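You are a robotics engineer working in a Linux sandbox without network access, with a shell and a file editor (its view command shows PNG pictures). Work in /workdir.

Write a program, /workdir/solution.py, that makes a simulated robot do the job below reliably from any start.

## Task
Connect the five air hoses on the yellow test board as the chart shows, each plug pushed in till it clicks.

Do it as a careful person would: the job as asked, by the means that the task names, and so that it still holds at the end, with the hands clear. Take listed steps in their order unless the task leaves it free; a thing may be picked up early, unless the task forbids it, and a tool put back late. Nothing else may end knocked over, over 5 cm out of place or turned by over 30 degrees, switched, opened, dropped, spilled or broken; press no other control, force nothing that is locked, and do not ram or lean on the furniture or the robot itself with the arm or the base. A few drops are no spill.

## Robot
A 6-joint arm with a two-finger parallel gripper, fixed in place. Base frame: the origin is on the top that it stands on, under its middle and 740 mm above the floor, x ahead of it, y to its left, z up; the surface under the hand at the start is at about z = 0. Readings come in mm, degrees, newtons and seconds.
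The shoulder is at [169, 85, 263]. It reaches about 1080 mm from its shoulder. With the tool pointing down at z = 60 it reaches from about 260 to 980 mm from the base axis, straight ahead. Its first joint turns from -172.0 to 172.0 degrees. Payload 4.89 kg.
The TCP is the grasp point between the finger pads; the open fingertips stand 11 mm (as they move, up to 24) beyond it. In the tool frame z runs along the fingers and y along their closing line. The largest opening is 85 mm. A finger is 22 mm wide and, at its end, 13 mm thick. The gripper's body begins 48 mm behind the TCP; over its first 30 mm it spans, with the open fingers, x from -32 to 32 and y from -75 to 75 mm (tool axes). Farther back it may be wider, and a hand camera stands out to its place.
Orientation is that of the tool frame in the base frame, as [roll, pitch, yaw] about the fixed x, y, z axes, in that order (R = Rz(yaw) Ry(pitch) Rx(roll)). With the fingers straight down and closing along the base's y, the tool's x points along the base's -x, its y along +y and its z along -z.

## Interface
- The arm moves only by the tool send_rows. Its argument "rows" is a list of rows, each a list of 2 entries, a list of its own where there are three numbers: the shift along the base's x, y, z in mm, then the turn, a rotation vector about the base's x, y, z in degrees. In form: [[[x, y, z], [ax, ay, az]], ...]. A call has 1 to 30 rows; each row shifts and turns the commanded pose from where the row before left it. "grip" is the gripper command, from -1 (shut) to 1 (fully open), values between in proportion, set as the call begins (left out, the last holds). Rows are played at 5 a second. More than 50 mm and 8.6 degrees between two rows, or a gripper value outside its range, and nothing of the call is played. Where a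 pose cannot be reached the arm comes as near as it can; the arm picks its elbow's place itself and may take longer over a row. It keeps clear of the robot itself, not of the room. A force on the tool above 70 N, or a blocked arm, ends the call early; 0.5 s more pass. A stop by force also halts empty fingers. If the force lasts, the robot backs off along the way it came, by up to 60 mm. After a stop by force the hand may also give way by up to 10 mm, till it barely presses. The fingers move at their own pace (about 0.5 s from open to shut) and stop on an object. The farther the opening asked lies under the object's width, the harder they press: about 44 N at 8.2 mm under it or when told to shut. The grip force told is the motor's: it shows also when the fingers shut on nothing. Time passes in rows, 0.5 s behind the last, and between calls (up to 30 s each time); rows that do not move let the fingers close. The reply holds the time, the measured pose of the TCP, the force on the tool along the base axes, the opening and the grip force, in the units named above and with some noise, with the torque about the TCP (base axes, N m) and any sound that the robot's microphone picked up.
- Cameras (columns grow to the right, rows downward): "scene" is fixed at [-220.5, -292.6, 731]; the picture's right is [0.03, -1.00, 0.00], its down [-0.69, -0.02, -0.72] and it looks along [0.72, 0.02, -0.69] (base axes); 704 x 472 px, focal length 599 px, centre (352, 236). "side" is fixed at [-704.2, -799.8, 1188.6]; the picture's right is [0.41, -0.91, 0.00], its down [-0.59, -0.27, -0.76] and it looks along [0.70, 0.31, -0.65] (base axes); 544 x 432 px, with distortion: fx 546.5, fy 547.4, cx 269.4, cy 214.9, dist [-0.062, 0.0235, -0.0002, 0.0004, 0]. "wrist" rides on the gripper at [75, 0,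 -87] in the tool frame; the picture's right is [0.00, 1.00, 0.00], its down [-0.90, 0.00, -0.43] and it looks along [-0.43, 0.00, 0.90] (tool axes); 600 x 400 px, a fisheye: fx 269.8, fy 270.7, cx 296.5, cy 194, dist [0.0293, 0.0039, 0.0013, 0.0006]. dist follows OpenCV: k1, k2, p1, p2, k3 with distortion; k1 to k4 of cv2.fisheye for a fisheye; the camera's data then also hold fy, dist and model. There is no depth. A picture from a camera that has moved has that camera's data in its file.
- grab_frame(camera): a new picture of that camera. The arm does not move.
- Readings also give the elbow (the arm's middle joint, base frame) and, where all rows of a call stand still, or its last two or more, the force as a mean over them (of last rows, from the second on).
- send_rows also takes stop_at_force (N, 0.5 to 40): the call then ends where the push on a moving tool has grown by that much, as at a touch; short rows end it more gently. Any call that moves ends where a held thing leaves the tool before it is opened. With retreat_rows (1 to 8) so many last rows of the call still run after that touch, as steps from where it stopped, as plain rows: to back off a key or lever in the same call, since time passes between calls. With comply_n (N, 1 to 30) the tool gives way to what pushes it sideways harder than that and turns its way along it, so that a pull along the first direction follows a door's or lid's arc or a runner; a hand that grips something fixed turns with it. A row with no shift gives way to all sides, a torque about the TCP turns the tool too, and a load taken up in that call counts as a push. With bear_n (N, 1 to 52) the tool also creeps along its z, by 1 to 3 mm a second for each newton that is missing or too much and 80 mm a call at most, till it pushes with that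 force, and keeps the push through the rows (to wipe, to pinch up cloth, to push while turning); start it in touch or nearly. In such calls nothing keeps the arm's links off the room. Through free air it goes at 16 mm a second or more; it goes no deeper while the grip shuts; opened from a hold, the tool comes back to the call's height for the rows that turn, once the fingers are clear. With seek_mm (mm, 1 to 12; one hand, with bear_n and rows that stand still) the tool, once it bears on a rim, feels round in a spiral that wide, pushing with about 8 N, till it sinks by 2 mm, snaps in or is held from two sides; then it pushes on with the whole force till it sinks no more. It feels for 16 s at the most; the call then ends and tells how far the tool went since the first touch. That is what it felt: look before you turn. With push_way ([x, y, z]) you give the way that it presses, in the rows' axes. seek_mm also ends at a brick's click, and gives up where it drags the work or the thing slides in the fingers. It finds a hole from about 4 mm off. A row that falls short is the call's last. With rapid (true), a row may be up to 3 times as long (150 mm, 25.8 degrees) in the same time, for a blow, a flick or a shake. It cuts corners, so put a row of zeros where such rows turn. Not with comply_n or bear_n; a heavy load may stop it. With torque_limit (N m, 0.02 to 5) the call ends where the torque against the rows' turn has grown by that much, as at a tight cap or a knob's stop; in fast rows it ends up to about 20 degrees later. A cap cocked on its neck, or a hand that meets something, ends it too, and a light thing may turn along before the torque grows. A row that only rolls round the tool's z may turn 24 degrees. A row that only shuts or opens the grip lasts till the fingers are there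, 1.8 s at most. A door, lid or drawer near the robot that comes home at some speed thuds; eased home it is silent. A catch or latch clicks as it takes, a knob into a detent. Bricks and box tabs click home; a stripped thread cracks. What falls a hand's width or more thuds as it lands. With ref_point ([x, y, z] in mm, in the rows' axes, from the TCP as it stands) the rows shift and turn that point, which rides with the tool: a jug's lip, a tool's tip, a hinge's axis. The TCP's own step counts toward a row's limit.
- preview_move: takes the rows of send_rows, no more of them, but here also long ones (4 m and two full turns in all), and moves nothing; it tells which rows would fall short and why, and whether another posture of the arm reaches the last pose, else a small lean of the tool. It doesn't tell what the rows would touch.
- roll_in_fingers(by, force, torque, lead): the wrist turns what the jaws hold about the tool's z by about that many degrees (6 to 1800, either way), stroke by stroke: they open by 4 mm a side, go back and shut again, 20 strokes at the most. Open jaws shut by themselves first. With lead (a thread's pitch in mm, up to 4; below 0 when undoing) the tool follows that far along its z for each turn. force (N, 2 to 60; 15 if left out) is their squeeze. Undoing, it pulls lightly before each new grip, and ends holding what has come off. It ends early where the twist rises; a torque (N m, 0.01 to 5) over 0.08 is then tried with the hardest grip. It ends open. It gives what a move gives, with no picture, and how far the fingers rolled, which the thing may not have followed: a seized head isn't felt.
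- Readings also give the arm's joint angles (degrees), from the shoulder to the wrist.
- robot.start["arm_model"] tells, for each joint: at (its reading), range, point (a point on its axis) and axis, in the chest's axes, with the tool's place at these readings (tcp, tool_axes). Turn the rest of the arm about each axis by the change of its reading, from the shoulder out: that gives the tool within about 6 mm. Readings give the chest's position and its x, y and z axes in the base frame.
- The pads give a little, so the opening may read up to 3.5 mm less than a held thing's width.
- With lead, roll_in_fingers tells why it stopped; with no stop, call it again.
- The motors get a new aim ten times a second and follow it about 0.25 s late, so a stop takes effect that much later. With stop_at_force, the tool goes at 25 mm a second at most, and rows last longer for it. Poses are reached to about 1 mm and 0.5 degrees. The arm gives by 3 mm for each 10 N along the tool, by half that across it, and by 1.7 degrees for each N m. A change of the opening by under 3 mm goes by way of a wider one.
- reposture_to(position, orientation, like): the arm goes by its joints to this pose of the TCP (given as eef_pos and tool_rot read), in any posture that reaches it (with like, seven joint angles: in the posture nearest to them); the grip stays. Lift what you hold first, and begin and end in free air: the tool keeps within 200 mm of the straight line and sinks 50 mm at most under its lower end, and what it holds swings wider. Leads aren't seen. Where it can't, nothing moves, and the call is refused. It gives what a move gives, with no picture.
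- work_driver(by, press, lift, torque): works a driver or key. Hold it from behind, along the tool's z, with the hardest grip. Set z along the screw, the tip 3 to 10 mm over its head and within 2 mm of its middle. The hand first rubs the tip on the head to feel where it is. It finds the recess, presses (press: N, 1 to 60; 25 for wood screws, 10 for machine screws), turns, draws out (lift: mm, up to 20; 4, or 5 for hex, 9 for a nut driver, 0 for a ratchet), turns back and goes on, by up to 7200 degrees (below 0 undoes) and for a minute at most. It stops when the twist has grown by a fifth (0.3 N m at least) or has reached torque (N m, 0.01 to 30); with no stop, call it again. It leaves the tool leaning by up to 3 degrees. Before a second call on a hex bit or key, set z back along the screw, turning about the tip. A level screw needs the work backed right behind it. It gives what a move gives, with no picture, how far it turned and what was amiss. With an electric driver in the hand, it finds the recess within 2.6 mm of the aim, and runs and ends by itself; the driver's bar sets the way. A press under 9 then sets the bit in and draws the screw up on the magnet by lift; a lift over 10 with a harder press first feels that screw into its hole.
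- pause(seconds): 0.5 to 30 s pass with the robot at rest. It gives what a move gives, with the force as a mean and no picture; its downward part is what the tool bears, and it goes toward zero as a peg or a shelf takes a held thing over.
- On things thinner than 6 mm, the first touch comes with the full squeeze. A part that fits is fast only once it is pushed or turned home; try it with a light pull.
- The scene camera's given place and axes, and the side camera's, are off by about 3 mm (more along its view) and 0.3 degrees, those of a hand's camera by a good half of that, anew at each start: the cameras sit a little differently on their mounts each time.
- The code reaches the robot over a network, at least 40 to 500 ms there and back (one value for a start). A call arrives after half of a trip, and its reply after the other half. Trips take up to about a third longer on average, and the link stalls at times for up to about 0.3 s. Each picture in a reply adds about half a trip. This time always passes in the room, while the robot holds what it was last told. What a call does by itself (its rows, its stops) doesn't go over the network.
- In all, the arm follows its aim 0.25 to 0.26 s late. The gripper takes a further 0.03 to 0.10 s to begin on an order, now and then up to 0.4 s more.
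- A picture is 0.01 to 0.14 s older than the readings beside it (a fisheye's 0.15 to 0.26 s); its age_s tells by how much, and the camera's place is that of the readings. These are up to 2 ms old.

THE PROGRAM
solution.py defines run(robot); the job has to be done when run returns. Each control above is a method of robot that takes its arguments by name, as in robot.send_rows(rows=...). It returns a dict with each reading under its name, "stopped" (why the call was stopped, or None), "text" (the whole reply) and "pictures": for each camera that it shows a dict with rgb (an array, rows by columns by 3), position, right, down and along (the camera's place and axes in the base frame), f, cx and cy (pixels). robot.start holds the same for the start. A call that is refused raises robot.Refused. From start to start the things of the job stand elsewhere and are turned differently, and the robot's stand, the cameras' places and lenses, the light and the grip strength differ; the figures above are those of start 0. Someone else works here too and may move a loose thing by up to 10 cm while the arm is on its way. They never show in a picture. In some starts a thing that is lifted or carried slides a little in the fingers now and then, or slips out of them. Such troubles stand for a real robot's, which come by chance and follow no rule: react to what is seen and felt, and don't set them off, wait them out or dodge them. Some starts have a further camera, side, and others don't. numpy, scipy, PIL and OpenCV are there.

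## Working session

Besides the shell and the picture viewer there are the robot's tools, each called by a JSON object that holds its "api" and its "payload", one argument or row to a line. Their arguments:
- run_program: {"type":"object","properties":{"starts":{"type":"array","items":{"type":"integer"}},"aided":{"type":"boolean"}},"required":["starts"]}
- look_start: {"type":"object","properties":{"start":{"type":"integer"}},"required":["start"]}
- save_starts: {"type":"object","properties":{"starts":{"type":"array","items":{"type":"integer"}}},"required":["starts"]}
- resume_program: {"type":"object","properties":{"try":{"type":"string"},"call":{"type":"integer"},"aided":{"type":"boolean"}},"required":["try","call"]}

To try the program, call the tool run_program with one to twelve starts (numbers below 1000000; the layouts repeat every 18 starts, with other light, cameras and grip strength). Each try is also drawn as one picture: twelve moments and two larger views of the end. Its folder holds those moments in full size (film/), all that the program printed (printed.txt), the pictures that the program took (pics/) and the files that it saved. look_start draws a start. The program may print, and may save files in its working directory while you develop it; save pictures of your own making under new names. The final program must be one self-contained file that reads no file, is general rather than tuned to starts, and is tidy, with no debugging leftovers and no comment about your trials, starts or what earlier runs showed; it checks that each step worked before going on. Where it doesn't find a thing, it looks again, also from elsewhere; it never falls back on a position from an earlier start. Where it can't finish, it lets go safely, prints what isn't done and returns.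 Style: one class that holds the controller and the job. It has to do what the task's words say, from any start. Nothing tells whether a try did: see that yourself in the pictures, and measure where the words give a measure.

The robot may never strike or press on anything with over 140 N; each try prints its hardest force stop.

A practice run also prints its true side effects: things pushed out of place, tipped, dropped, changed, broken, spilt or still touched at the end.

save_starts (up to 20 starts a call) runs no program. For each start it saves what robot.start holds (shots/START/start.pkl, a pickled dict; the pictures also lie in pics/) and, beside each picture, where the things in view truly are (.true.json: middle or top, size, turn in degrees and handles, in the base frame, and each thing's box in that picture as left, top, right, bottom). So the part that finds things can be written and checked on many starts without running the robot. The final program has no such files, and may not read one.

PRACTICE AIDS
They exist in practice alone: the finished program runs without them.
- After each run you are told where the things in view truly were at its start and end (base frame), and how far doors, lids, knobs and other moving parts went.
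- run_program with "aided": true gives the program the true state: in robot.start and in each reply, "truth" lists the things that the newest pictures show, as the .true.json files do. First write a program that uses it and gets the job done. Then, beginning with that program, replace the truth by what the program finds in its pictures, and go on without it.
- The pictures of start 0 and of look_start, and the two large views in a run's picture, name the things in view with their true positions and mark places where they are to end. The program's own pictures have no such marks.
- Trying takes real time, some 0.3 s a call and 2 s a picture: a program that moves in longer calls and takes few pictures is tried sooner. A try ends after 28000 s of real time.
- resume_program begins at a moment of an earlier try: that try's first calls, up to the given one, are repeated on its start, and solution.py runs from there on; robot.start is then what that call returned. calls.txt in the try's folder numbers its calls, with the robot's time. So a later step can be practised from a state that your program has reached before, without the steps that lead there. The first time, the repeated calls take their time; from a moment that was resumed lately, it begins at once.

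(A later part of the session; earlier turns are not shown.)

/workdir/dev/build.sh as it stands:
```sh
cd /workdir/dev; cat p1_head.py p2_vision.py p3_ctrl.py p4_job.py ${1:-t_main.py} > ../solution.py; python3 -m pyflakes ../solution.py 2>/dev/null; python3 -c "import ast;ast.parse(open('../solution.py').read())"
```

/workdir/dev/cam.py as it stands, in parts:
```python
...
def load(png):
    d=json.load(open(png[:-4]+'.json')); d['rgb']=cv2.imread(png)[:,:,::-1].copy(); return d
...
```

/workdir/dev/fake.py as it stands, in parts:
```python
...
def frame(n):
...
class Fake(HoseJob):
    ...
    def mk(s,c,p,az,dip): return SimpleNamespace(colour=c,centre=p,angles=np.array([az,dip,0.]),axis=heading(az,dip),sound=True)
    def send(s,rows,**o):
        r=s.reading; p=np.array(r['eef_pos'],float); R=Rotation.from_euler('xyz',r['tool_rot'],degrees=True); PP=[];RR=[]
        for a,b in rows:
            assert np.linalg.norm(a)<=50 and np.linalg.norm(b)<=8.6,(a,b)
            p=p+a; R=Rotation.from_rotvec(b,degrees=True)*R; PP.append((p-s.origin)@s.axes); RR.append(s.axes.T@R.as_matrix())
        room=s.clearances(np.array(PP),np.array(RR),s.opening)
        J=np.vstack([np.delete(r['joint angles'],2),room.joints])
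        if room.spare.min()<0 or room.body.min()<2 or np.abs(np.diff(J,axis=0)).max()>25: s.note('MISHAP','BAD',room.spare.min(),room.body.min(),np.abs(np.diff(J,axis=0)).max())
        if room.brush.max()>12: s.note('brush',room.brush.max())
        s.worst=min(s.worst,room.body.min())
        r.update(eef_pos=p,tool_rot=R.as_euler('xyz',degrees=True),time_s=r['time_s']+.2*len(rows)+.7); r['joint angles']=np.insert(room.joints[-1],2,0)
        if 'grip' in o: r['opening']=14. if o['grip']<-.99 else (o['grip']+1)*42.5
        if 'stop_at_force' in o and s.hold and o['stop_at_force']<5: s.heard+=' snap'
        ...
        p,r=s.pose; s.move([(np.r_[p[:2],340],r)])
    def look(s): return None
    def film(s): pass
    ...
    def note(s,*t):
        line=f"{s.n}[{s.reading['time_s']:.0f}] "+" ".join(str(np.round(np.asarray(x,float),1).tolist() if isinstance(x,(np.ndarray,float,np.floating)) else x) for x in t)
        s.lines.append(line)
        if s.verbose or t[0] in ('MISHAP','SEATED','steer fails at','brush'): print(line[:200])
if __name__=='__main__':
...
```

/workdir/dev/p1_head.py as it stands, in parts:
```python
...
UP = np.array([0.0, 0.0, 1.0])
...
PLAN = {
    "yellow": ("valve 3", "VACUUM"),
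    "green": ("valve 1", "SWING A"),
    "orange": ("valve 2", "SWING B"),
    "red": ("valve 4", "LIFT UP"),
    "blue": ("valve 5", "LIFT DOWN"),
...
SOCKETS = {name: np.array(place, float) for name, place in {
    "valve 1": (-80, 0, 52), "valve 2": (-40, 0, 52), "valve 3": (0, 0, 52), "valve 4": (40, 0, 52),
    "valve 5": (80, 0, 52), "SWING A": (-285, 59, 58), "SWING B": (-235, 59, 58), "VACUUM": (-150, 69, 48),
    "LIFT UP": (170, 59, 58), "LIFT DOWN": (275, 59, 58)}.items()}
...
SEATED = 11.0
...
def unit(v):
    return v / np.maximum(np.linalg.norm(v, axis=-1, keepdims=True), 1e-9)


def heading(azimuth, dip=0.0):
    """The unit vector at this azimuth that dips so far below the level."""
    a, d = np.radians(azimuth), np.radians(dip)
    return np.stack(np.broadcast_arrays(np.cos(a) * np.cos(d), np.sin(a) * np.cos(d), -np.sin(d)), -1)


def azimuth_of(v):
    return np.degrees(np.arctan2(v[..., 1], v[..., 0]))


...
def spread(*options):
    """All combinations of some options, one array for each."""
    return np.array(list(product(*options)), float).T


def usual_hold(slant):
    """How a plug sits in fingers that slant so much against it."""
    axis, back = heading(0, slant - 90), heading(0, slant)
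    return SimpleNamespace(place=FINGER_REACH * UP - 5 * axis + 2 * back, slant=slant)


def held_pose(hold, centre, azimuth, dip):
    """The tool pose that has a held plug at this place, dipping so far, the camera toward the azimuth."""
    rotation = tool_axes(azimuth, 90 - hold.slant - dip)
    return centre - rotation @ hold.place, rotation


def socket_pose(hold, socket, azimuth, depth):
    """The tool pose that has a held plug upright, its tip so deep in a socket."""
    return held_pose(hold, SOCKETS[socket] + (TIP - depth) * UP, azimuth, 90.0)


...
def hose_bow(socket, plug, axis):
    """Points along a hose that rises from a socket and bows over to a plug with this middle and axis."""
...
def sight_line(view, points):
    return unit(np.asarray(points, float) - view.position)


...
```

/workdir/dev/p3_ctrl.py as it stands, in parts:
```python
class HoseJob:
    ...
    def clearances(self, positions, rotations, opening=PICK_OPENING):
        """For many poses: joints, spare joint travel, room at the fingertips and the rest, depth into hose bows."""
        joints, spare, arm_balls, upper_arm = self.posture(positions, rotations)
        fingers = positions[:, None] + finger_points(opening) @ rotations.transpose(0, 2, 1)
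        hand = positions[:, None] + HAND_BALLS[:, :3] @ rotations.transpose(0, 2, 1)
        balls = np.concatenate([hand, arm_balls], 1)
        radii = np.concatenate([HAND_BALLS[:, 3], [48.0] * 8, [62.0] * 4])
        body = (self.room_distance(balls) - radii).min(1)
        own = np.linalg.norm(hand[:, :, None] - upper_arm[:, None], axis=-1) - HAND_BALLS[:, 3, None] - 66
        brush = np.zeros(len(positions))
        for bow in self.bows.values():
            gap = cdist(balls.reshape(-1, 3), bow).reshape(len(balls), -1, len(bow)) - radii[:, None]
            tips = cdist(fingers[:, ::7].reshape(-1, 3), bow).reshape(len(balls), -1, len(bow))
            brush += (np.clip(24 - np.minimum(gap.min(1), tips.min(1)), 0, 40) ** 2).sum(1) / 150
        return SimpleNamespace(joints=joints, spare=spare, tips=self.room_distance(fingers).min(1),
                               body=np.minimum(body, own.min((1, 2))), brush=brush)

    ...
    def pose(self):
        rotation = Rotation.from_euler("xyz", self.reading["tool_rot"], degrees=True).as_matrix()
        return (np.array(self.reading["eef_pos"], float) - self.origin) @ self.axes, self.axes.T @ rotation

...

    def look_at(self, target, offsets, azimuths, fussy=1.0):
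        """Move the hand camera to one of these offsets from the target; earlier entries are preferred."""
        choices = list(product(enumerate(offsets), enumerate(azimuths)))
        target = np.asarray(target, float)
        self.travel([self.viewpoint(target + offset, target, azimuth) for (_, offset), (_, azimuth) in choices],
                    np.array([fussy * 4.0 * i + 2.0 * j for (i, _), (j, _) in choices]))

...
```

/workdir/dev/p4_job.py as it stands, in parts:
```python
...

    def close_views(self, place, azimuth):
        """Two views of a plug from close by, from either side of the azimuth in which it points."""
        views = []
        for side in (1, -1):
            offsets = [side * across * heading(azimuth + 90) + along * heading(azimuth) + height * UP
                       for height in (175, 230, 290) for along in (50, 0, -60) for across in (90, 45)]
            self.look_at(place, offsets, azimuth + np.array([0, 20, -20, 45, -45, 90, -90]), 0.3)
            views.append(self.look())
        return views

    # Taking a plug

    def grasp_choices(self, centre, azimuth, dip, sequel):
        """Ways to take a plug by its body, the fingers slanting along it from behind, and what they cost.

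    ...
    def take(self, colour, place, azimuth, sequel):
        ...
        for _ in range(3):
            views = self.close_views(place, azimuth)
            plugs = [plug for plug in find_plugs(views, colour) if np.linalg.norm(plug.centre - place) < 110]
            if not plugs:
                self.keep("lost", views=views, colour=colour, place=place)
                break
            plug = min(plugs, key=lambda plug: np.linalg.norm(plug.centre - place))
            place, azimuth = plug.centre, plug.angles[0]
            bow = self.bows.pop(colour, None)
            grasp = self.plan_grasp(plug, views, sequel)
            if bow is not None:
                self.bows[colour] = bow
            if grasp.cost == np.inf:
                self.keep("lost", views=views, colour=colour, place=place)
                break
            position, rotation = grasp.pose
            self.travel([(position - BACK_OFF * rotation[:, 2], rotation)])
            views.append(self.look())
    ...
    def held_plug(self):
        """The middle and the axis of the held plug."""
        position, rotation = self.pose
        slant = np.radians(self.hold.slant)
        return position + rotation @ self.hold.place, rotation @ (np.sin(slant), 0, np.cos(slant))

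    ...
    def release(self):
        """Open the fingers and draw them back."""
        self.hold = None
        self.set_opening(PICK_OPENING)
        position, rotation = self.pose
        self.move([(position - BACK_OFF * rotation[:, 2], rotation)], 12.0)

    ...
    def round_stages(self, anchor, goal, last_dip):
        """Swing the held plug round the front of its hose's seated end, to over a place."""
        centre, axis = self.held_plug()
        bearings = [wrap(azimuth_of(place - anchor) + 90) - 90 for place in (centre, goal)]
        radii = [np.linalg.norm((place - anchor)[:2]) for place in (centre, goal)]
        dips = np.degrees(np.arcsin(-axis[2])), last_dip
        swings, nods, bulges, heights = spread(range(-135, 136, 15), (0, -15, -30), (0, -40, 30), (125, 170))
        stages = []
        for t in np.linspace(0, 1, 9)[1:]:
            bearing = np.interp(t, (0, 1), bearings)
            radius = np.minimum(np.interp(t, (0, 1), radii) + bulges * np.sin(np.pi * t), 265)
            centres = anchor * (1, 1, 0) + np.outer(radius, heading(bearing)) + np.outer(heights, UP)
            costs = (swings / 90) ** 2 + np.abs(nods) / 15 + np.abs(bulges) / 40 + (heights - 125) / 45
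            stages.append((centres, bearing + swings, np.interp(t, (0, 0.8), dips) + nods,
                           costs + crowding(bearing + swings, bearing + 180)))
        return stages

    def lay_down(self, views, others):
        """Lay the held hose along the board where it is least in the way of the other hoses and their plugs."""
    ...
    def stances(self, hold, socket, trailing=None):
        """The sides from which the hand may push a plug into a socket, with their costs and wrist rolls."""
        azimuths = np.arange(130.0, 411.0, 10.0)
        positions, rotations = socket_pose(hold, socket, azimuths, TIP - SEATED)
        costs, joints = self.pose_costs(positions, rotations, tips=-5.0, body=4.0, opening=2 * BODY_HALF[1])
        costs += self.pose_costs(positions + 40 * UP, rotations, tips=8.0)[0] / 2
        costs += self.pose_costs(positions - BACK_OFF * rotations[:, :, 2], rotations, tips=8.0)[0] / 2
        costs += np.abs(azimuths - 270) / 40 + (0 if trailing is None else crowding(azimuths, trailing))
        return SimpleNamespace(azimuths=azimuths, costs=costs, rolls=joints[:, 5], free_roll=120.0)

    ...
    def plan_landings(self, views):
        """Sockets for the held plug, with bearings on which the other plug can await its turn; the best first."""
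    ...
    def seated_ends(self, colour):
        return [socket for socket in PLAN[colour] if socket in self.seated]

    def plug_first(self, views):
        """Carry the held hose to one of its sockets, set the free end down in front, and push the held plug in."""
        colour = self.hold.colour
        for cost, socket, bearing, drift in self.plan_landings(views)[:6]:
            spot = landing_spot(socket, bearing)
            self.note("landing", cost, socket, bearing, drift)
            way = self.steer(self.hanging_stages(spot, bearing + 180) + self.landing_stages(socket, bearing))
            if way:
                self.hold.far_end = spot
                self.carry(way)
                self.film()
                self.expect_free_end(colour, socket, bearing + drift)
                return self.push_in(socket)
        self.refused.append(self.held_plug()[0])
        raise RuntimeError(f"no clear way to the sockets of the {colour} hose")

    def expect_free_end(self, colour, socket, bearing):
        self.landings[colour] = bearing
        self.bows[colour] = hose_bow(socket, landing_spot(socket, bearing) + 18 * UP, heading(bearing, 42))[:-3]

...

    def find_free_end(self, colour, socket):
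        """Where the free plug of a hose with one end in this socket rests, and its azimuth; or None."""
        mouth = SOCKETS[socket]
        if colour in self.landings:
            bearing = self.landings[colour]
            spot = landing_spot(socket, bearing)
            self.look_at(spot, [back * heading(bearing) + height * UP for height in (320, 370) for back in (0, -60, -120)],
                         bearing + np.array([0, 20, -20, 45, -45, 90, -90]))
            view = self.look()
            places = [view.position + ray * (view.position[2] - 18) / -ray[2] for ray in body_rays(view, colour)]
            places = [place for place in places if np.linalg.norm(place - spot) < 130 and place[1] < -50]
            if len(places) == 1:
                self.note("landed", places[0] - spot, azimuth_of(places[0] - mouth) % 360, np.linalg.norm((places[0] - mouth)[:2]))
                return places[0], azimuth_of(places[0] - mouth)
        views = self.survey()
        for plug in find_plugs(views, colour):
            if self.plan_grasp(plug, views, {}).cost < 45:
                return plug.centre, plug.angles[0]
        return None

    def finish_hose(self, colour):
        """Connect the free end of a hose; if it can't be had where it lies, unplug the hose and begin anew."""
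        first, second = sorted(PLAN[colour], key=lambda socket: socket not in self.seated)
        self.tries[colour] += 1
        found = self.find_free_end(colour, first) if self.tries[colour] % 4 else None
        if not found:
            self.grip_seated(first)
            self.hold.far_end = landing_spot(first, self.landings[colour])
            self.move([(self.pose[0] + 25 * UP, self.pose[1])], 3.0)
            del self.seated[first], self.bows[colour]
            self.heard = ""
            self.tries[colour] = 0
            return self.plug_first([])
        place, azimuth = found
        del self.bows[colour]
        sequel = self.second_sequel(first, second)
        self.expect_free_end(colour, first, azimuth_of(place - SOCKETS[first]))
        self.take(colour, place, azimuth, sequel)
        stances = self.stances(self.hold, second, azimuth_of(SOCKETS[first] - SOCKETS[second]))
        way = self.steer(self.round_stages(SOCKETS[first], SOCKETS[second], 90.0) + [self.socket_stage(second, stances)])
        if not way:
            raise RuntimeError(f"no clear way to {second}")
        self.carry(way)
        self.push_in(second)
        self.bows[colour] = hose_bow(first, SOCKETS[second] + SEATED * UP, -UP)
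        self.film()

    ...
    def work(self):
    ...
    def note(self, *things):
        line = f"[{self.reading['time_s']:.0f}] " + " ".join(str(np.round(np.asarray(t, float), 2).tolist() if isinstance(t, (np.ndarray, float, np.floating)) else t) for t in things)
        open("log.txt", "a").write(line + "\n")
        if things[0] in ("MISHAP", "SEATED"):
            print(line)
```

```bash
cd /workdir/dev; cat > o7.py <<'E'
from fake import *
np.set_printoptions(precision=0,suppress=True,linewidth=220,formatter={'float':lambda x:'%4.0f'%x})
print({n:frame(n)[0].round().tolist()[:2] for n in range(18)})
for n in (1,3):
  for sock,cols in (('SWING A',['yellow','orange']),('SWING B',['yellow']),('SWING B',['yellow','green'])):
    j=Fake(n,0,False)
    for c in cols:
        a,b=PLAN[c]; j.seated[a]=j.seated[b]=c; j.bows[c]=hose_bow(a,SOCKETS[b]+SEATED*UP,-UP)
    az=np.arange(190.,411,10)
    print(n,sock,cols); print('az      ',az)
    for sl in (42,35,28):
        P,R=socket_pose(usual_hold(sl),sock,az,12)
        r=j.clearances(P,R,14); 
        if sl==42: print(sl,'spare',r.spare); print('   body ',r.body); print('   brush',r.brush); print('   lean ',r.joints[:,1]); print('   bend ',r.joints[:,2])
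        print(sl,'cost ',j.stances(usual_hold(sl),sock).costs)
E
python3 o7.py
```

```text
{0: [476.0, -132.0], 1: [475.0, -130.0], 2: [36.0, 470.0], 3: [32.0, 482.0], 4: [727.0, 120.0], 5: [34.0, 481.0], 6: [30.0, 484.0], 7: [36.0, 486.0], 8: [30.0, 474.0], 9: [475.0, -127.0], 10: [783.0, 68.0], 11: [773.0, 66.0], 12: [716.0, 60.0], 13: [32.0, 478.0], 14: [34.0, 474.0], 15: [22.0, 479.0], 16: [776.0, 62.0], 17: [28.0, 475.0]}
1 SWING A ['yellow', 'orange']
az       [ 190  200  210  220  230  240  250  260  270  280  290  300  310  320  330  340  350  360  370  380  390  400  410]
42 spare [ -14  -10   -8   -5   -2   -2   -2   -4   -4   -2    0    3    6   10   13   16   15   13   12   10    7    4    1]
   body  [ -86  -98  -59  -59  -38  -22  -22  -12   -7   -4   -4   -3   -3   -3   -3   -3   -1    0   -1   -5  -21  -38  -59]
   brush [ 266  163    0    0    0    0    0    0    0    1    4    9   16   28   56  115  146  150   84   38   29   21   13]
   lean  [-109 -105  -45  -23  -13   -8   -4   -1    2    4    5    6    7    8    8    8    8    8    8    7    7    7    9]
   bend  [ 168  169  172  169  166  163  160  157  155  153  151  150  149  148  148  148  149  151  152  154  157  160  163]
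42 cost  [ inf  inf  inf  inf  inf  inf  inf  inf  inf  inf  inf  inf  inf  inf  inf  inf  inf  inf  inf  inf  inf  inf  inf  inf  inf  inf  inf  inf  inf]
35 cost  [ inf  inf  inf  inf  inf  inf  inf  inf  inf  inf  inf  inf  inf  inf  inf  inf  inf  inf  inf  inf  inf  inf  inf  173  inf  inf  inf  inf  inf]
28 cost  [ inf  inf  inf  inf  inf  inf  inf  inf  inf  inf  inf  inf  inf  inf  inf  inf  inf   57   54   54   65  inf  inf  inf  inf  inf  inf  inf  inf]
1 SWING B ['yellow']
az       [ 190  200  210  220  230  240  250  260  270  280  290  300  310  320  330  340  350  360  370  380  390  400  410]
42 spare [ -11   -9   -8   -5   -1    3    7    5    3   -0   -3   -3    0    4    8   12   16   21   20   18   15   12    9]
   body  [-106 -120  -60  -61  -27   -5    4    7   13   20   18   18   18   18   18   18   13    5   -1   -5  -18  -38  -59]
   brush [  28    2    0    0    0    0    0    0    0    0    1    5   12   16   12   60  117  112   73   29    9    9   15]
   lean  [-106 -104  -44  -20  -10   -4   -0    3    5    7    9   10   11   12   13   13   13   13   12   12   11   11   11]
   bend  [ 168  169  172  169  165  161  157  154  151  148  146  144  142  141  141  141  141  143  144  146  149  152  155]
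42 cost  [ inf  inf  inf  inf  inf  inf  inf  inf  inf  inf  inf  inf  inf   13  inf  inf  inf  inf  inf  inf   36   98  188  184  inf  inf  inf  inf  inf]
35 cost  [ inf  inf  inf  inf  inf  inf  inf  inf  inf  inf  inf  inf  inf   10   11  inf  inf  inf  inf   30   17   35   79   94  inf  inf  inf  inf  inf]
28 cost  [ inf  inf  inf  inf  inf  inf  inf  inf  inf  inf  inf  inf  inf  inf    9  inf  inf  inf  inf   12    3    6   24   31  inf  inf  inf  inf  inf]
1 SWING B ['yellow', 'green']
az       [ 190  200  210  220  230  240  250  260  270  280  290  300  310  320  330  340  350  360  370  380  390  400  410]
42 spare [ -11   -9   -8   -5   -1    3    7    5    3   -0   -3   -3    0    4    8   12   16   21   20   18   15   12    9]
   body  [-106 -120  -60  -61  -27   -5    0    7   13   20   18   18   18   18    4   -4    8    5   -1   -5  -18  -38  -59]
   brush [  51   25   25   23   17   11    5    3    3    5    8   18   38   70   90  142  169  129   76   29    9    9   15]
   lean  [-106 -104  -44  -20  -10   -4   -0    3    5    7    9   10   11   12   13   13   13   13   12   12   11   11   11]
   bend  [ 168  169  172  169  165  161  157  154  151  148  146  144  142  141  141  141  141  143  144  146  149  152  155]
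42 cost  [ inf  inf  inf  inf  inf  inf  inf  inf  inf  inf  inf  inf  inf   18  inf  inf  inf  inf  inf  inf  173  inf  275  217  inf  inf  inf  inf  inf]
35 cost  [ inf  inf  inf  inf  inf  inf  inf  inf  inf  inf  inf  inf  inf  inf   36  inf  inf  inf  inf  144  158  185  173  143  inf  inf  inf  inf  inf]
28 cost  [ inf  inf  inf  inf  inf  inf  inf  inf  inf  inf  inf  inf  inf  inf   64  inf  inf  inf  inf  130  137  146  120   95  inf  inf  inf  inf  inf]
3 SWING A ['yellow', 'orange']
az       [ 190  200  210  220  230  240  250  260  270  280  290  300  310  320  330  340  350  360  370  380  390  400  410]
42 spare [-101  -82  -37  -19  -13   -9   -8   -5   -1    3    7   10    7    4    0   -3   -3    1    4    9   13   18   23]
   body  [-208 -224 -251 -241 -199 -174  -62  -64  -28   -3    0   -3   -3   -3   -3   -3   -1    0   -1   -5  -14  -38  -59]
   brush [   0    0    0    0    0    0    0    0    0    1    4    9   16   28   56  115  146  150   84   38   29   21   13]
   lean  [-196 -177 -132 -114 -108 -104  -49  -20   -9   -3    1    4    7    9   10   12   13   14   14   15   15   15   14]
   bend  [ 167  167  168  168  168  168  172  169  165  161  157  153  149  146  144  141  140  138  138  137  138  138  140]
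42 cost  [ inf  inf  inf  inf  inf  inf  inf  inf  inf  inf  inf  inf  inf  inf  inf  inf  inf  inf  inf  inf  inf  inf  inf  inf  inf  inf  inf  inf  inf]
35 cost  [ inf  inf  inf  inf  inf  inf  inf  inf  inf  inf  inf  inf  inf  inf  inf  inf  inf  inf  inf  inf  inf  inf  inf  inf  inf  inf  inf  inf  inf]
28 cost  [ inf  inf  inf  inf  inf  inf  inf  inf  inf  inf  inf  inf  inf  inf  inf  inf  inf  inf  inf   55  inf  inf  inf  inf  inf  inf  inf  inf  inf]
3 SWING B ['yellow']
az       [ 190  200  210  220  230  240  250  260  270  280  290  300  310  320  330  340  350  360  370  380  390  400  410]
42 spare [ -88  -63  -36  -20   -8  -10   -5    0    5   10   14   15   11    7    3   -1   -4   -0    4    9   14   19   24]
   body  [-223 -194 -258 -248  -70  -73  -52  -12    5   20   18   18   18   18   18   18   13    5   -1   -5  -14  -38  -59]
   brush [   0    0    0    0    0    0    0    0    0    0    1    5   12   16   12   60  117  112   73   29    9    9   15]
   lean  [-183 -158 -131 -115  -87  -27   -9   -3    2    5    8   10   12   14   16   17   18   19   19   19   19   19   19]
   bend  [ 168  168  168  169  172  174  169  164  159  154  150  145  142  139  136  134  132  131  130  130  130  132  133]
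42 cost  [ inf  inf  inf  inf  inf  inf  inf  inf  inf  inf  inf  inf  inf  inf   11    3    3    9   22   39  inf  inf  inf  inf  inf  inf  inf  inf  inf]
35 cost  [ inf  inf  inf  inf  inf  inf  inf  inf  inf  inf  inf  inf  inf  inf  inf    6    3    9   18   27   23  inf  inf  inf  inf  inf  inf  inf  inf]
28 cost  [ inf  inf  inf  inf  inf  inf  inf  inf  inf  inf  inf  inf  inf  inf  inf  inf    6    8   11    8    9  inf  inf  inf  inf  inf  inf  inf  inf]
3 SWING B ['yellow', 'green']
az       [ 190  200  210  220  230  240  250  260  270  280  290  300  310  320  330  340  350  360  370  380  390  400  410]
42 spare [ -88  -63  -36  -20   -8  -10   -5    0    5   10   14   15   11    7    3   -1   -4   -0    4    9   14   19   24]
   body  [-223 -194 -258 -248  -70  -73  -52  -12    5   20   18   18   18   18    4   -4    8    5   -1   -5  -14  -38  -59]
   brush [  23   23   25   23   17   11    5    3    3    5    8   18   38   70   90  142  169  129   76   29    9    9   15]
   lean  [-183 -158 -131 -115  -87  -27   -9   -3    2    5    8   10   12   14   16   17   18   19   19   19   19   19   19]
   bend  [ 168  168  168  169  172  174  169  164  159  154  150  145  142  139  136  134  132  131  130  130  130  132  133]
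42 cost  [ inf  inf  inf  inf  inf  inf  inf  inf  inf  inf  inf  inf  inf  inf   16   12   20   38   72  128  inf  inf  inf  inf  inf  inf  inf  inf  inf]
35 cost  [ inf  inf  inf  inf  inf  inf  inf  inf  inf  inf  inf  inf  inf  inf  inf   38   45   67   97  140  164  inf  inf  inf  inf  inf  inf  inf  inf]
28 cost  [ inf  inf  inf  inf  inf  inf  inf  inf  inf  inf  inf  inf  inf  inf  inf  inf   77   91  112  127  143  inf  inf  inf  inf  inf  inf  inf  inf]
```

```bash
cd /workdir/dev; cat > o7.py <<'E'
from fake import *
np.set_printoptions(precision=0,suppress=True,linewidth=220,formatter={'float':lambda x:'%4.0f'%x})
for n in (1,3,10):
  for sock,cols in (('valve 2',['yellow','green']),('valve 5',['yellow','green','orange','red']),('LIFT DOWN',['red']),('LIFT UP',[])):
    j=Fake(n,0,False)
    for c in cols:
        a,b=PLAN[c]; j.seated[a]=j.seated[b]=c; j.bows[c]=hose_bow(a,SOCKETS[b]+SEATED*UP,-UP)
    az=np.arange(130.,411,10)
    print(n,sock,cols); print('az      ',az[3:-3])
    for sl in (49,42,35):
        P,R=socket_pose(usual_hold(sl),sock,az,12)
        r=j.clearances(P,R,14); 
        if sl==42 and sock=='valve 2' and n==3: print(sl,'spare',r.spare[3:-3]); print('   body ',r.body[3:-3]); print('   brush',r.brush[3:-3]); print('   tips ',r.tips[3:-3]);print('   tips ',j.clearances(P+40*UP,R).tips[3:-3]);print('   body ',j.clearances(P+40*UP,R).body[3:-3])
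        print(sl,'cost ',j.stances(usual_hold(sl),sock).costs[3:-3])
E
python3 o7.py
```

```text
1 valve 2 ['yellow', 'green']
az       [ 160  170  180  190  200  210  220  230  240  250  260  270  280  290  300  310  320  330  340  350  360  370  380]
49 cost  [ inf  inf  inf  inf  inf  inf  inf  inf  inf  inf  inf  inf  inf  inf  inf  inf  inf  inf  inf  inf  inf  inf  inf]
42 cost  [ inf  inf  inf  inf  inf  inf  inf  inf  inf  inf  inf  inf  inf  inf  inf  inf  inf  inf  inf  inf  inf  inf  inf]
35 cost  [ inf  inf  inf  inf  inf  inf  inf  inf  inf  inf  inf    9  inf  inf  inf  inf  inf  inf  inf  inf   46  inf  inf]
1 valve 5 ['yellow', 'green', 'orange', 'red']
az       [ 160  170  180  190  200  210  220  230  240  250  260  270  280  290  300  310  320  330  340  350  360  370  380]
49 cost  [ inf  inf  inf  inf  inf  inf  inf  inf  inf  inf  inf  inf    2    1    4    9  inf  inf  inf   31   27   31  inf]
42 cost  [ inf  inf  inf  inf  inf  inf  inf  inf  inf  inf  inf  inf    3    2    1    7  inf  inf  inf   28   22   38   89]
35 cost  [ inf  inf  300  inf  inf  inf  inf  inf  inf  inf  inf    7    5    3    1    5  inf  inf  inf   25   24   50  105]
1 LIFT DOWN ['red']
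az       [ 160  170  180  190  200  210  220  230  240  250  260  270  280  290  300  310  320  330  340  350  360  370  380]
49 cost  [ inf  inf  inf  309  214   91   56  inf    8    3    1    1    1    1    1    4  inf  inf  inf  inf  inf  inf  inf]
42 cost  [ inf  inf  180  215  157   81   54   23    7    4    0    0    0    0    1    1    5  inf  inf  inf  inf  inf  inf]
35 cost  [ inf  inf   83   95   66   42   32   15    5    4    1    0    0    0    1    1    3   10  inf  inf   15  inf  inf]
1 LIFT UP []
az       [ 160  170  180  190  200  210  220  230  240  250  260  270  280  290  300  310  320  330  340  350  360  370  380]
49 cost  [ inf  inf  inf    7    6    6    5    2    1    1    1    1    1    1    1    4    9  inf  inf  inf  inf  inf  inf]
42 cost  [ inf  inf  inf    6    3    2    1    1    1    0    0    0    0    0    1    1    7  inf  inf  inf   16  inf  inf]
35 cost  [ inf  inf   10    6    3    2    1    1    1    0    0    0    0    0    1    1    5  inf  inf  inf   14  inf  inf]
3 valve 2 ['yellow', 'green']
az       [ 160  170  180  190  200  210  220  230  240  250  260  270  280  290  300  310  320  330  340  350  360  370  380]
49 cost  [ inf  inf  inf  inf  inf  inf  inf  inf  inf  inf  inf  inf  inf  inf  inf  inf  inf  inf  inf  inf  inf  inf  inf]
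42 spare [  11    9    8    7    7    8   11   15   20   25   31   36   34   27   20   14    9    3   -2   -3    2    8   14]
   body  [  -3   -3    2   -3   -3   -3   -3   -3   -3   -3    3   10    3   -3   -3   -3   -3   -3   -3   -3    2   -3   -3]
   brush [ 189  178  135   65   34   27   23   15    9    4    1    0    1    4    7   11   15   15   14   15   16   18   20]
   tips  [   1    1    1    1    1    1    1    1    1    1    1    1    1    1    1    1    1    1    1    1    1    1    1]
   tips  [  18   19   19   19   18   15   13   12    8    8    8    8    8    8    8   12   13   15   18   19   19   19   18]
   body  [  34   34   34   31   35   37   37   37   37   37   37   37   37   37   37   37   37   37   37   37   37   37   37]
42 cost  [ inf  inf  inf  inf  inf  inf  inf  inf  inf  inf  inf  inf  inf  inf  inf  inf  inf  inf  inf  inf  inf  inf  inf]
35 cost  [ inf  inf  174  inf  inf  inf  inf  inf  inf  inf  inf    9  inf  inf  inf  inf  inf  inf  inf  inf   54  inf  inf]
3 valve 5 ['yellow', 'green', 'orange', 'red']
az       [ 160  170  180  190  200  210  220  230  240  250  260  270  280  290  300  310  320  330  340  350  360  370  380]
49 cost  [ inf  inf  inf  inf  inf  inf  inf  inf  inf  inf  inf  inf    2    1    1    2    5   14  inf  inf  inf   38  inf]
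42 cost  [ inf  inf  inf  inf  inf  inf  inf  inf  inf  inf  inf  inf    3    2    1    1    4   13  inf  inf  inf   43   89]
35 cost  [ inf  inf  414  inf  inf  inf  inf  inf  inf  inf  inf    7    5    3    1    1    3   12  inf  inf  inf   54  105]
3 LIFT DOWN ['red']
az       [ 160  170  180  190  200  210  220  230  240  250  260  270  280  290  300  310  320  330  340  350  360  370  380]
49 cost  [ inf  inf  inf  329  233   68   30  inf    7    3    1    1    1    1    2  inf  inf  inf  inf  inf  inf  inf  inf]
42 cost  [ inf  inf  205  238  178   72   34   13    7    4    0    0    0    0    1  inf  inf  inf  inf  inf  inf  inf  inf]
35 cost  [ inf  inf  109  116   91   51   28   12    5    4    1    0    0    0    1    1  inf  inf  inf  inf  inf  inf  inf]
3 LIFT UP []
az       [ 160  170  180  190  200  210  220  230  240  250  260  270  280  290  300  310  320  330  340  350  360  370  380]
49 cost  [ inf  inf  inf    7    6    6    5    2    1    1    1    1    1    1    1    2    2    6  inf  inf  inf  inf  inf]
42 cost  [ inf  inf   11    6    3    2    1    1    1    0    0    0    0    0    1    1    1    3   10  inf  inf  inf  inf]
35 cost  [ inf  inf   10    6    3    2    1    1    1    0    0    0    0    0    1    1    1    2    9  inf  inf  inf  inf]
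10 valve 2 ['yellow', 'green']
az       [ 160  170  180  190  200  210  220  230  240  250  260  270  280  290  300  310  320  330  340  350  360  370  380]
49 cost  [ inf  inf  inf  inf  inf  inf  inf  inf  inf  inf  inf  inf  inf  inf  inf  inf  inf  inf  inf  inf  inf  inf  inf]
42 cost  [ inf  inf  inf  inf  inf  inf  inf  inf  inf  inf  inf  inf  inf  inf  inf  inf  inf  inf  inf  inf  inf  inf  inf]
35 cost  [ inf  inf  160  inf  inf  inf  inf  inf  inf  inf  inf    9  inf  inf  inf  inf  inf  inf  inf  inf  inf  inf  inf]
10 valve 5 ['yellow', 'green', 'orange', 'red']
az       [ 160  170  180  190  200  210  220  230  240  250  260  270  280  290  300  310  320  330  340  350  360  370  380]
49 cost  [ inf  inf  inf  inf  inf  inf  inf  inf  inf  inf  inf  inf    2  inf  inf  inf  inf  inf  inf  inf  inf  inf  inf]
42 cost  [ inf  inf  inf  inf  inf  inf  inf  inf  inf  inf  inf  inf    3    2  inf  inf  inf  inf  inf  inf  inf  inf  inf]
35 cost  [ inf  inf  380  inf  inf  inf  inf  inf  inf  inf  inf    7    5    3    3  inf  inf  inf  inf  inf  inf  inf  inf]
10 LIFT DOWN ['red']
az       [ 160  170  180  190  200  210  220  230  240  250  260  270  280  290  300  310  320  330  340  350  360  370  380]
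49 cost  [ inf  inf  inf  336  235   55   23  inf    8  inf  inf  inf  inf  inf  inf  inf  inf  inf  inf  inf  inf  inf  inf]
42 cost  [ inf  inf  212  244  181   60   24   11   11  inf  inf  inf  inf  inf  inf  inf  inf  inf  inf  inf  inf  inf  inf]
35 cost  [ inf  inf  113  124   95   45   20    9  inf  inf  inf  inf  inf  inf  inf  inf  inf  inf  inf  inf  inf  inf  inf]
10 LIFT UP []
az       [ 160  170  180  190  200  210  220  230  240  250  260  270  280  290  300  310  320  330  340  350  360  370  380]
49 cost  [ inf  inf  inf    7    6    6    5    2    1    1    1    1  inf  inf  inf  inf  inf  inf  inf  inf  inf  inf  inf]
42 cost  [ inf  inf   11    6    3    2    1    1    1    0    0    0  inf  inf  inf  inf  inf  inf  inf  inf  inf  inf  inf]
35 cost  [ inf  inf   10    6    3    2    1    1    1    0    0    0  inf  inf  inf  inf  inf  inf  inf  inf  inf  inf  inf]
```

```bash
cd /workdir/dev; cat > sub.py <<'E'
def sub(f,*pairs):
    s=open(f).read()
    for a,b in pairs:
        assert s.count(a)==1,(f,a,s.count(a))
        s=s.replace(a,b)
    open(f,'w').write(s)
def between(f,a,b,new):
    s=open(f).read(); i=s.index(a); j=s.index(b,i+1); open(f,'w').write(s[:i]+new+s[j:])
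E
python3 - <<'E'
from sub import *
sub('p4_job.py',('positions + 40 * UP, rotations, tips=8.0)','positions + 40 * UP, rotations, tips=3.0)'),('rotations[:, :, 2], rotations, tips=8.0)','rotations[:, :, 2], rotations, tips=3.0)'))
sub('p3_ctrl.py',('''        for bow in self.bows.values():
''','''        for colour, bow in self.bows.items():
            margin = 14 if len(self.seated_ends(colour)) == 2 else 24
'''),('np.clip(24 - np.minimum','np.clip(margin - np.minimum'))
E
sh build.sh; export OMP_NUM_THREADS=1 OPENBLAS_NUM_THREADS=1; (python3 fake.py 0 0 1 2 3 4 5 6 7 8 > /tmp/f1 2>&1 &  python3 fake.py 0 9 10 11 12 13 14 15 16 17 > /tmp/f2 2>&1; wait); cat /tmp/f1 /tmp/f2
```

```text
0[209] brush 29.8
Traceback (most recent call last):
  File "/workdir/dev/fake.py", line 77, in <module>
    t=time.time(); j=Fake(n,seed,len(L)==1); j.work(); print('   origin',j.origin.round(),'worst %.0f cpu %.0f'%(j.worst,time.time()-t))
                                             ~~~~~~^^
  File "/workdir/solution.py", line 1329, in work
    self.inspect()
    ~~~~~~~~~~~~^^
  File "/workdir/dev/fake.py", line 61, in inspect
    S.sample=lambda *a:0; HoseJob.inspect(s); S.sample=sample
                          ~~~~~~~~~~~~~~~^^^
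  File "/workdir/solution.py", line 1287, in inspect
    if sample(view, view.free, centre) > 0.9 and np.linalg.norm(view.position - centre) < 400])
                    ^^^^^^^^^
AttributeError: 'NoneType' object has no attribute 'free'
9[147] steer fails at 8 9
9[147] MISHAP no clear way to SWING A
Traceback (most recent call last):
  File "/workdir/dev/fake.py", line 77, in <module>
    t=time.time(); j=Fake(n,seed,len(L)==1); j.work(); print('   origin',j.origin.round(),'worst %.0f cpu %.0f'%(j.worst,time.time()-t))
                                             ~~~~~~^^
  File "/workdir/solution.py", line 1325, in work
    self.finish_hose(min(ends, key=lambda colour: ends[colour] != 1))
    ~~~~~~~~~~~~~~~~^^^^^^^^^^^^^^^^^^^^^^^^^^^^^^^^^^^^^^^^^^^^^^^^^
  File "/workdir/solution.py", line 1261, in finish_hose
    del self.bows[colour]
        ~~~~~~~~~^^^^^^^^
KeyError: 'green'
```

```bash
cd /workdir/dev; python3 - <<'E'
from sub import *
sub('p4_job.py',('''        del self.bows[colour]
        sequel''','''        self.bows.pop(colour, None)
        sequel'''),('''        self.tries[colour] += 1
''','''        self.expect_free_end(colour, first, self.landings[colour])
        self.tries[colour] += 1
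'''))
sub('fake.py',('def look(s): return None','def look(s): return SimpleNamespace(free=None)'))
E
sh build.sh; export OMP_NUM_THREADS=1 OPENBLAS_NUM_THREADS=1; (python3 fake.py 0 0 1 2 3 4 5 6 7 8 > /tmp/f1 2>&1 &  python3 fake.py 0 9 10 11 12 13 14 15 16 17 > /tmp/f2 2>&1; wait); cat /tmp/f1 /tmp/f2
```

```text
0[209] brush 29.8
0[456] SEATED 10 mishaps 0
   origin [ 476. -132.    0.] worst 7 cpu 30
1[153] steer fails at 8 9
1[153] MISHAP no clear way to SWING A
1[170] steer fails at 8 9
1[170] MISHAP no clear way to SWING A
1[187] steer fails at 8 9
1[187] MISHAP no clear way to SWING A
1[190] SEATED 3 mishaps 3
   origin [ 475. -130.    0.] worst 17 cpu 11
2[121] brush 28.4
2[351] steer fails at 7 9
2[351] MISHAP no clear way to SWING A
2[386] steer fails at 7 9
2[386] MISHAP no clear way to SWING A
2[420] steer fails at 7 9
2[420] MISHAP no clear way to SWING A
2[423] SEATED 7 mishaps 3
   origin [ 36. 470.   0.] worst 7 cpu 24
3[378] brush 28.4
3[437] SEATED 10 mishaps 0
   origin [ 32. 482.   0.] worst 10 cpu 29
4[454] SEATED 10 mishaps 0
   origin [727. 120.   0.] worst 10 cpu 28
5[384] brush 28.4
5[445] SEATED 10 mishaps 0
   origin [ 34. 481.   0.] worst 10 cpu 27
6[211] brush 28.4
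6[445] SEATED 10 mishaps 0
   origin [ 30. 484.   0.] worst 10 cpu 26
7[205] brush 28.4
7[438] SEATED 10 mishaps 0
   origin [ 36. 486.   0.] worst 9 cpu 24
8[213] brush 28.4
8[439] SEATED 10 mishaps 0
   origin [ 30. 474.   0.] worst 9 cpu 24
9[147] steer fails at 8 9
9[147] MISHAP no clear way to SWING A
9[164] steer fails at 8 9
9[164] MISHAP no clear way to SWING A
9[181] steer fails at 8 9
9[181] MISHAP no clear way to SWING A
9[184] SEATED 3 mishaps 3
   origin [ 475. -127.    0.] worst 17 cpu 13
10[126] brush 23.6
10[128] brush 15.3
10[424] SEATED 10 mishaps 0
   origin [783.  68.   0.] worst 6 cpu 28
11[301] brush 20.3
11[303] brush 15.1
11[312] MISHAP no clear way for the arm
11[317] MISHAP no clear way for the arm
11[322] MISHAP no clear way for the arm
11[325] SEATED 7 mishaps 3
   origin [773.  66.   0.] worst 10 cpu 25
12[433] SEATED 10 mishaps 0
   origin [716.  60.   0.] worst 6 cpu 31
13[213] brush 28.4
13[334] steer fails at 8 9
13[334] MISHAP no clear way to SWING A
13[351] steer fails at 8 9
13[351] MISHAP no clear way to SWING A
13[368] steer fails at 8 9
13[368] MISHAP no clear way to SWING A
13[371] SEATED 7 mishaps 3
   origin [ 32. 478.   0.] worst 17 cpu 25
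14[211] brush 28.4
14[456] SEATED 10 mishaps 0
   origin [ 34. 474.   0.] worst 9 cpu 28
15[214] brush 28.4
15[436] SEATED 10 mishaps 0
   origin [ 22. 479.   0.] worst 10 cpu 23
16[456] SEATED 10 mishaps 0
   origin [776.  62.   0.] worst 10 cpu 24
17[210] brush 28.4
17[444] SEATED 10 mishaps 0
   origin [ 28. 475.   0.] worst 10 cpu 24
```

```bash
cd /workdir/dev; export OMP_NUM_THREADS=1; cat > o8.py <<'E'
from fake import *
import traceback
class F(Fake):
    def recover(s):
        traceback.print_exc(limit=-4); print(s.pose[0],azimuth_of(s.pose[1][:,0]),s.reading['joint angles'],s.hold); print('\n'.join(s.lines[-8:])); pickle.dump({k:v for k,v in vars(s).items() if k!='robot'},open(f'/tmp/st{s.n}.pkl','wb')); sys.exit()
F(int(sys.argv[2]),int(sys.argv[1]),False).work()
E
python3 o8.py 0 1 2>&1 | cut -c1-220 & python3 o8.py 0 11 2>&1 | cut -c1-220 > /tmp/f2; wait; cat /tmp/f2; cat > o9.py <<'E'
from fake import *
np.set_printoptions(precision=0,suppress=True,linewidth=220,formatter={'float':lambda x:'%4.0f'%x})
j=Fake(1,0,False); vars(j).update(pickle.load(open('/tmp/st1.pkl','rb')))
az=np.arange(240.,381,10); print('az   ',az)
for c,dip in (((-285,59,99),90),((-285,59,125),90),((-285,59,170),90),((-285,20,125),90),((-255,20,125),90),((-285,59,125),75)):
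    r=j.clearances(*held_pose(j.hold,np.array(c,float),az,dip),14); print(c,dip); print('spare',r.spare); print('body ',r.body)
E
python3 o9.py
```

```text
Traceback (most recent call last):
  File "/workdir/solution.py", line 1326, in work
    self.finish_hose(min(ends, key=lambda colour: ends[colour] != 1))
    ~~~~~~~~~~~~~~~~^^^^^^^^^^^^^^^^^^^^^^^^^^^^^^^^^^^^^^^^^^^^^^^^^
  File "/workdir/solution.py", line 1269, in finish_hose
    raise RuntimeError(f"no clear way to {second}")
RuntimeError: no clear way to SWING A
1[153] steer fails at 8 9
1[153] MISHAP no clear way to SWING A
[ 156.2  -128.86   36.29] -19.975361514574878 [-37.83  39.03   0.   109.46 157.6   87.08 162.38] namespace(colour='green', place=array([-1.86,  0.  , 19.25]), far_end=None, slant=np.float64(42.00000000000001))
1[107] hold 14.0 0.1 [-4.5, 0.0, 21.6] 42.0
1[107] landing 31.8 valve 1 325.0 11.2
1[107] steer 28.1 [180, 180, 180, 165, 165, 165, 165, 165, 165, 165, 165, 165, 160, 160, 175, 190, 205, 220, 220, 220] 15.0
1[126] push False 6.0 [-0.0, 0.0] [-0.6, -0.2, -0.7] ['snap']
1[148] grasp 27.0 {}
1[153] hold 14.0 0.1 [-1.9, 0.0, 19.2] 42.0
1[153] steer fails at 8 9
1[153] MISHAP no clear way to SWING A
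Traceback (most recent call last):
  File "/workdir/solution.py", line 873, in take
    views = self.close_views(place, azimuth)
  File "/workdir/solution.py", line 828, in close_views
    self.look_at(place, offsets, azimuth + np.array([0, 20, -20, 45, -45, 90, -90]), 0.3)
    ~~~~~~~~~~~~^^^^^^^^^^^^^^^^^^^^^^^^^^^^^^^^^^^^^^^^^^^^^^^^^^^^^^^^^^^^^^^^^^^^^^^^^
  File "/workdir/solution.py", line 751, in look_at
    self.travel([self.viewpoint(target + offset, target, azimuth) for (_, offset), (_, azimuth) in choices],
    ~~~~~~~~~~~^^^^^^^^^^^^^^^^^^^^^^^^^^^^^^^^^^^^^^^^^^^^^^^^^^^^^^^^^^^^^^^^^^^^^^^^^^^^^^^^^^^^^^^^^^^^^
  File "/workdir/solution.py", line 720, in travel
    raise RuntimeError("no clear way for the arm")
RuntimeError: no clear way for the arm
11[301] brush 20.3
11[303] brush 15.1
11[312] MISHAP no clear way for the arm
[ 169.07 -154.27  217.44] -90.25 [ -10.65   63.61    0.     26.99   93.17  103.77 -100.71] None
11[275] grasp 22.9 {}
11[280] hold 14.0 0.0 [-7.5, 0.0, 26.5] 56.0
11[280] landing 75.8 LIFT UP 245.0 24.8
11[280] steer 121.3 [15, 15, 15, 30, 45, 60, 75, 90, 90, 90, 90, 90, 80, 80, 95, 110, 125, 155, 200, 230] 19.2
11[301] brush 20.3
11[303] brush 15.1
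11[305] push False 6.0 [0.0, 0.0] [0.0, 0.0, -0.3] ['snap']
11[312] MISHAP no clear way for the arm
az    [ 240  250  260  270  280  290  300  310  320  330  340  350  360  370  380]
(-285, 59, 99) 90
spare [  -2   -2   -4   -4   -2    0    3    6   10   13   17   16   15   13   11]
body  [ -14    5   11   16   19   22   27   30   36   41   31   21   13    7    3]
(-285, 59, 125) 90
spare [  -2   -2   -4   -4   -2    0    3    6   10   13   17   18   17   15   13]
body  [ -27   -6   14   31   43   45   48   52   56   49   38   29   21   15   11]
(-285, 59, 170) 90
spare [  -2   -2   -4   -4   -2    0    3    6   10   13   17   21   20   19   17]
body  [ -28   -6   13   31   46   57   57   53   48   42   34   27   19   12    6]
(-285, 20, 125) 90
spare [   2   -1   -3   -4   -1    2    5    9   12   16   21   19   18   15   13]
body  [   5   17   37   42   43   45   48   52   56   61   52   52   47   44   39]
(-255, 20, 125) 90
spare [   7    4    2   -1   -4   -2    1    5    9   13   17   22   22   20   17]
body  [  20   37   50   53   54   56   61   63   63   52   52   52   52   52   48]
(-285, 59, 125) 75
spare [   1   -1   -3   -4   -0    3    7   11   11   11   11   10    9    8    6]
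body  [ -97  -76  -51  -26  -16  -11   -8   -6   -7   -9  -13  -17  -23  -29  -35]
```

```bash
cd /workdir/dev; python3 - <<'E'
from sub import *
between('p4_job.py','    def close_views(','    # Taking a plug','''    def close_views(self, place, azimuth):
        """Two views of a plug from close by, if possible from either side of the azimuth in which it points."""
        heights, alongs, sides = spread((175, 230, 290), (50, 0, -60, 110), (90, -90, 45, -45, 0, 150, -150))
        offsets = np.outer(sides, heading(azimuth + 90)) + np.outer(alongs, heading(azimuth)) + np.outer(heights, UP)
        costs = (heights - 175) / 8 + np.abs(alongs - 40) / 25 + np.abs(np.abs(sides) - 90) / 30
        views = []
        for _ in range(2):
            self.look_at(place, offsets, azimuth + np.array([0, 20, -20, 45, -45, 90, -90]), costs)
            views.append(self.look())
            apart = np.degrees(np.arccos(np.clip(-unit(offsets) @ sight_line(views[0], place), -1, 1)))
            costs = costs + np.maximum(50 - apart, 0) ** 2 / 40
        return views

''')
sub('p3_ctrl.py',('''    def look_at(self, target, offsets, azimuths, fussy=1.0):
        """Move the hand camera to one of these offsets from the target; earlier entries are preferred."""
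        choices = list(product(enumerate(offsets), enumerate(azimuths)))
''','''    def look_at(self, target, offsets, azimuths, costs=None):
        """Move the hand camera to one of these offsets from the target; earlier entries are preferred."""
        costs = 4.0 * np.arange(len(offsets)) if costs is None else costs
        choices = list(product(enumerate(offsets), enumerate(azimuths)))
'''),('fussy * 4.0 * i + 2.0 * j','costs[i] + 2.0 * j'))
sub('fake.py',('SimpleNamespace(free=None)','SimpleNamespace(free=None,position=s.pose[0]+s.pose[1]@(75,0,-87))'))
sub('p4_job.py',('spread(range(-135, 136, 15), (0, -15, -30), (0, -40, 30), (125, 170))','spread(range(-170, 171, 10), (0, -15, -30), (0, -40, 30), (125, 170))'),
('''        for cost, socket, bearing, drift in self.plan_landings(views)[:6]:
''','''        worst = 150 if self.shifted.count(colour) else 60 + 40 * (colour in ("green", "orange"))
        for cost, socket, bearing, drift in [plan for plan in self.plan_landings(views) if plan[0] < worst][:6]:
'''),
('''        self.refused.append(self.held_plug()[0])
        raise RuntimeError(f"no clear way to the sockets of the {colour} hose")
''','''        self.note("MISHAP0", "regrasp", [round(p[0]) for p in self.plan_landings(views)[:3]])
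        self.shifted.append(colour)
        self.lay_down(views, [])
'''),('("MISHAP", "SEATED")','("MISHAP", "MISHAP0", "SEATED")'))
sub('fake.py',("'MISHAP','SEATED'","'MISHAP','MISHAP0','SEATED'"),("    def find_free_end(","""    def release(s):
        if s.hold and s.held_plug()[0][2]<30:
            c,a=s.held_plug(); col=s.hold.colour; c[2]=7
            s.P[col]=[s.mk(col,c,azimuth_of(a),0),s.mk(col,c-377*unit(a*(1,1,0)),azimuth_of(-a),0)]
        super().release()
    def find_free_end("""),("        if room.brush.max()>12","        if room.brush.max()>35"),
("if s.verbose or t[0] in","if t[0]=='landing': s.lc=getattr(s,'lc',[])+[f'{t[2][-3:]}:{t[1]:.0f}']\n        if t[0]=='SEATED': line+=' '+' '.join(s.lc)\n        if s.verbose or t[0] in"),
("; print('   origin',j.origin.round(),'worst %.0f cpu %.0f'%(j.worst,time.time()-t))",""))
E
cat > fakeall.sh <<'E'
export OMP_NUM_THREADS=1 OPENBLAS_NUM_THREADS=1; sh build.sh
(python3 fake.py $1 0 1 2 3 4 5 6 7 8 > /tmp/f1 2>&1 &  python3 fake.py $1 9 10 11 12 13 14 15 16 17 > /tmp/f2 2>&1; wait); cat /tmp/f1 /tmp/f2
E
sh fakeall.sh 0
```

```text
0[457] SEATED 10 mishaps 0 e 3:3 e 4:3 e 5:11 e 1:31 e 2:61
1[454] SEATED 10 mishaps 0 e 3:3 e 1:32 e 2:60 e 4:8 e 5:12
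2[351] steer fails at 9 9
2[351] MISHAP no clear way to SWING A
2[385] steer fails at 9 9
2[385] MISHAP no clear way to SWING A
2[420] steer fails at 9 9
2[420] MISHAP no clear way to SWING A
2[423] SEATED 7 mishaps 3 e 4:3 e 5:19 e 3:6 e 1:36
3[441] SEATED 10 mishaps 0 e 3:5 e 1:28 e 2:35  UP:16 e 5:20
4[453] SEATED 10 mishaps 0 e 3:3 e 4:21 e 5:25 e 1:5 e 2:30
5[447] SEATED 10 mishaps 0 e 3:5 e 1:29 e 2:35  UP:16 e 5:19
6[447] SEATED 10 mishaps 0 e 3:4 e 4:6 e 5:20 e 1:26 e 2:35
7[439] SEATED 10 mishaps 0 e 3:4  UP:12 e 5:19 e 1:27 e 2:35
8[440] SEATED 10 mishaps 0 e 3:6 e 4:6 e 5:20 e 1:30 e 2:36
9[456] SEATED 10 mishaps 0 e 3:3 e 1:32 e 4:3 e 2:58 OWN:26
10[107] MISHAP0 regrasp [79, 79, 93]
10[481] SEATED 10 mishaps 0 e 3:3 e 4:33 e 5:43 e 1:3 e 2:33
11[278] MISHAP0 regrasp [76, 80, 92]
11[483] SEATED 10 mishaps 0 e 3:3 e 1:4 e 2:31  UP:57 e 5:46
12[436] SEATED 10 mishaps 0 e 3:3 e 1:4 e 2:31 e 4:20 e 5:26
13[335] MISHAP no clear way to SWING A
13[352] MISHAP no clear way to SWING A
13[369] MISHAP no clear way to SWING A
13[372] SEATED 7 mishaps 3 e 3:5 e 4:6 e 5:20 e 1:31
14[461] SEATED 10 mishaps 0 e 3:6 e 4:6 e 5:19 e 1:31 e 2:36
15[437] SEATED 10 mishaps 0 e 3:5 e 4:6 e 5:20 e 1:27 e 2:35
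16[457] SEATED 10 mishaps 0 e 4:16 e 5:41 e 3:3 e 1:4 e 2:31
17[443] SEATED 10 mishaps 0 e 3:5 e 4:6 e 5:20 e 1:32 e 2:36
```

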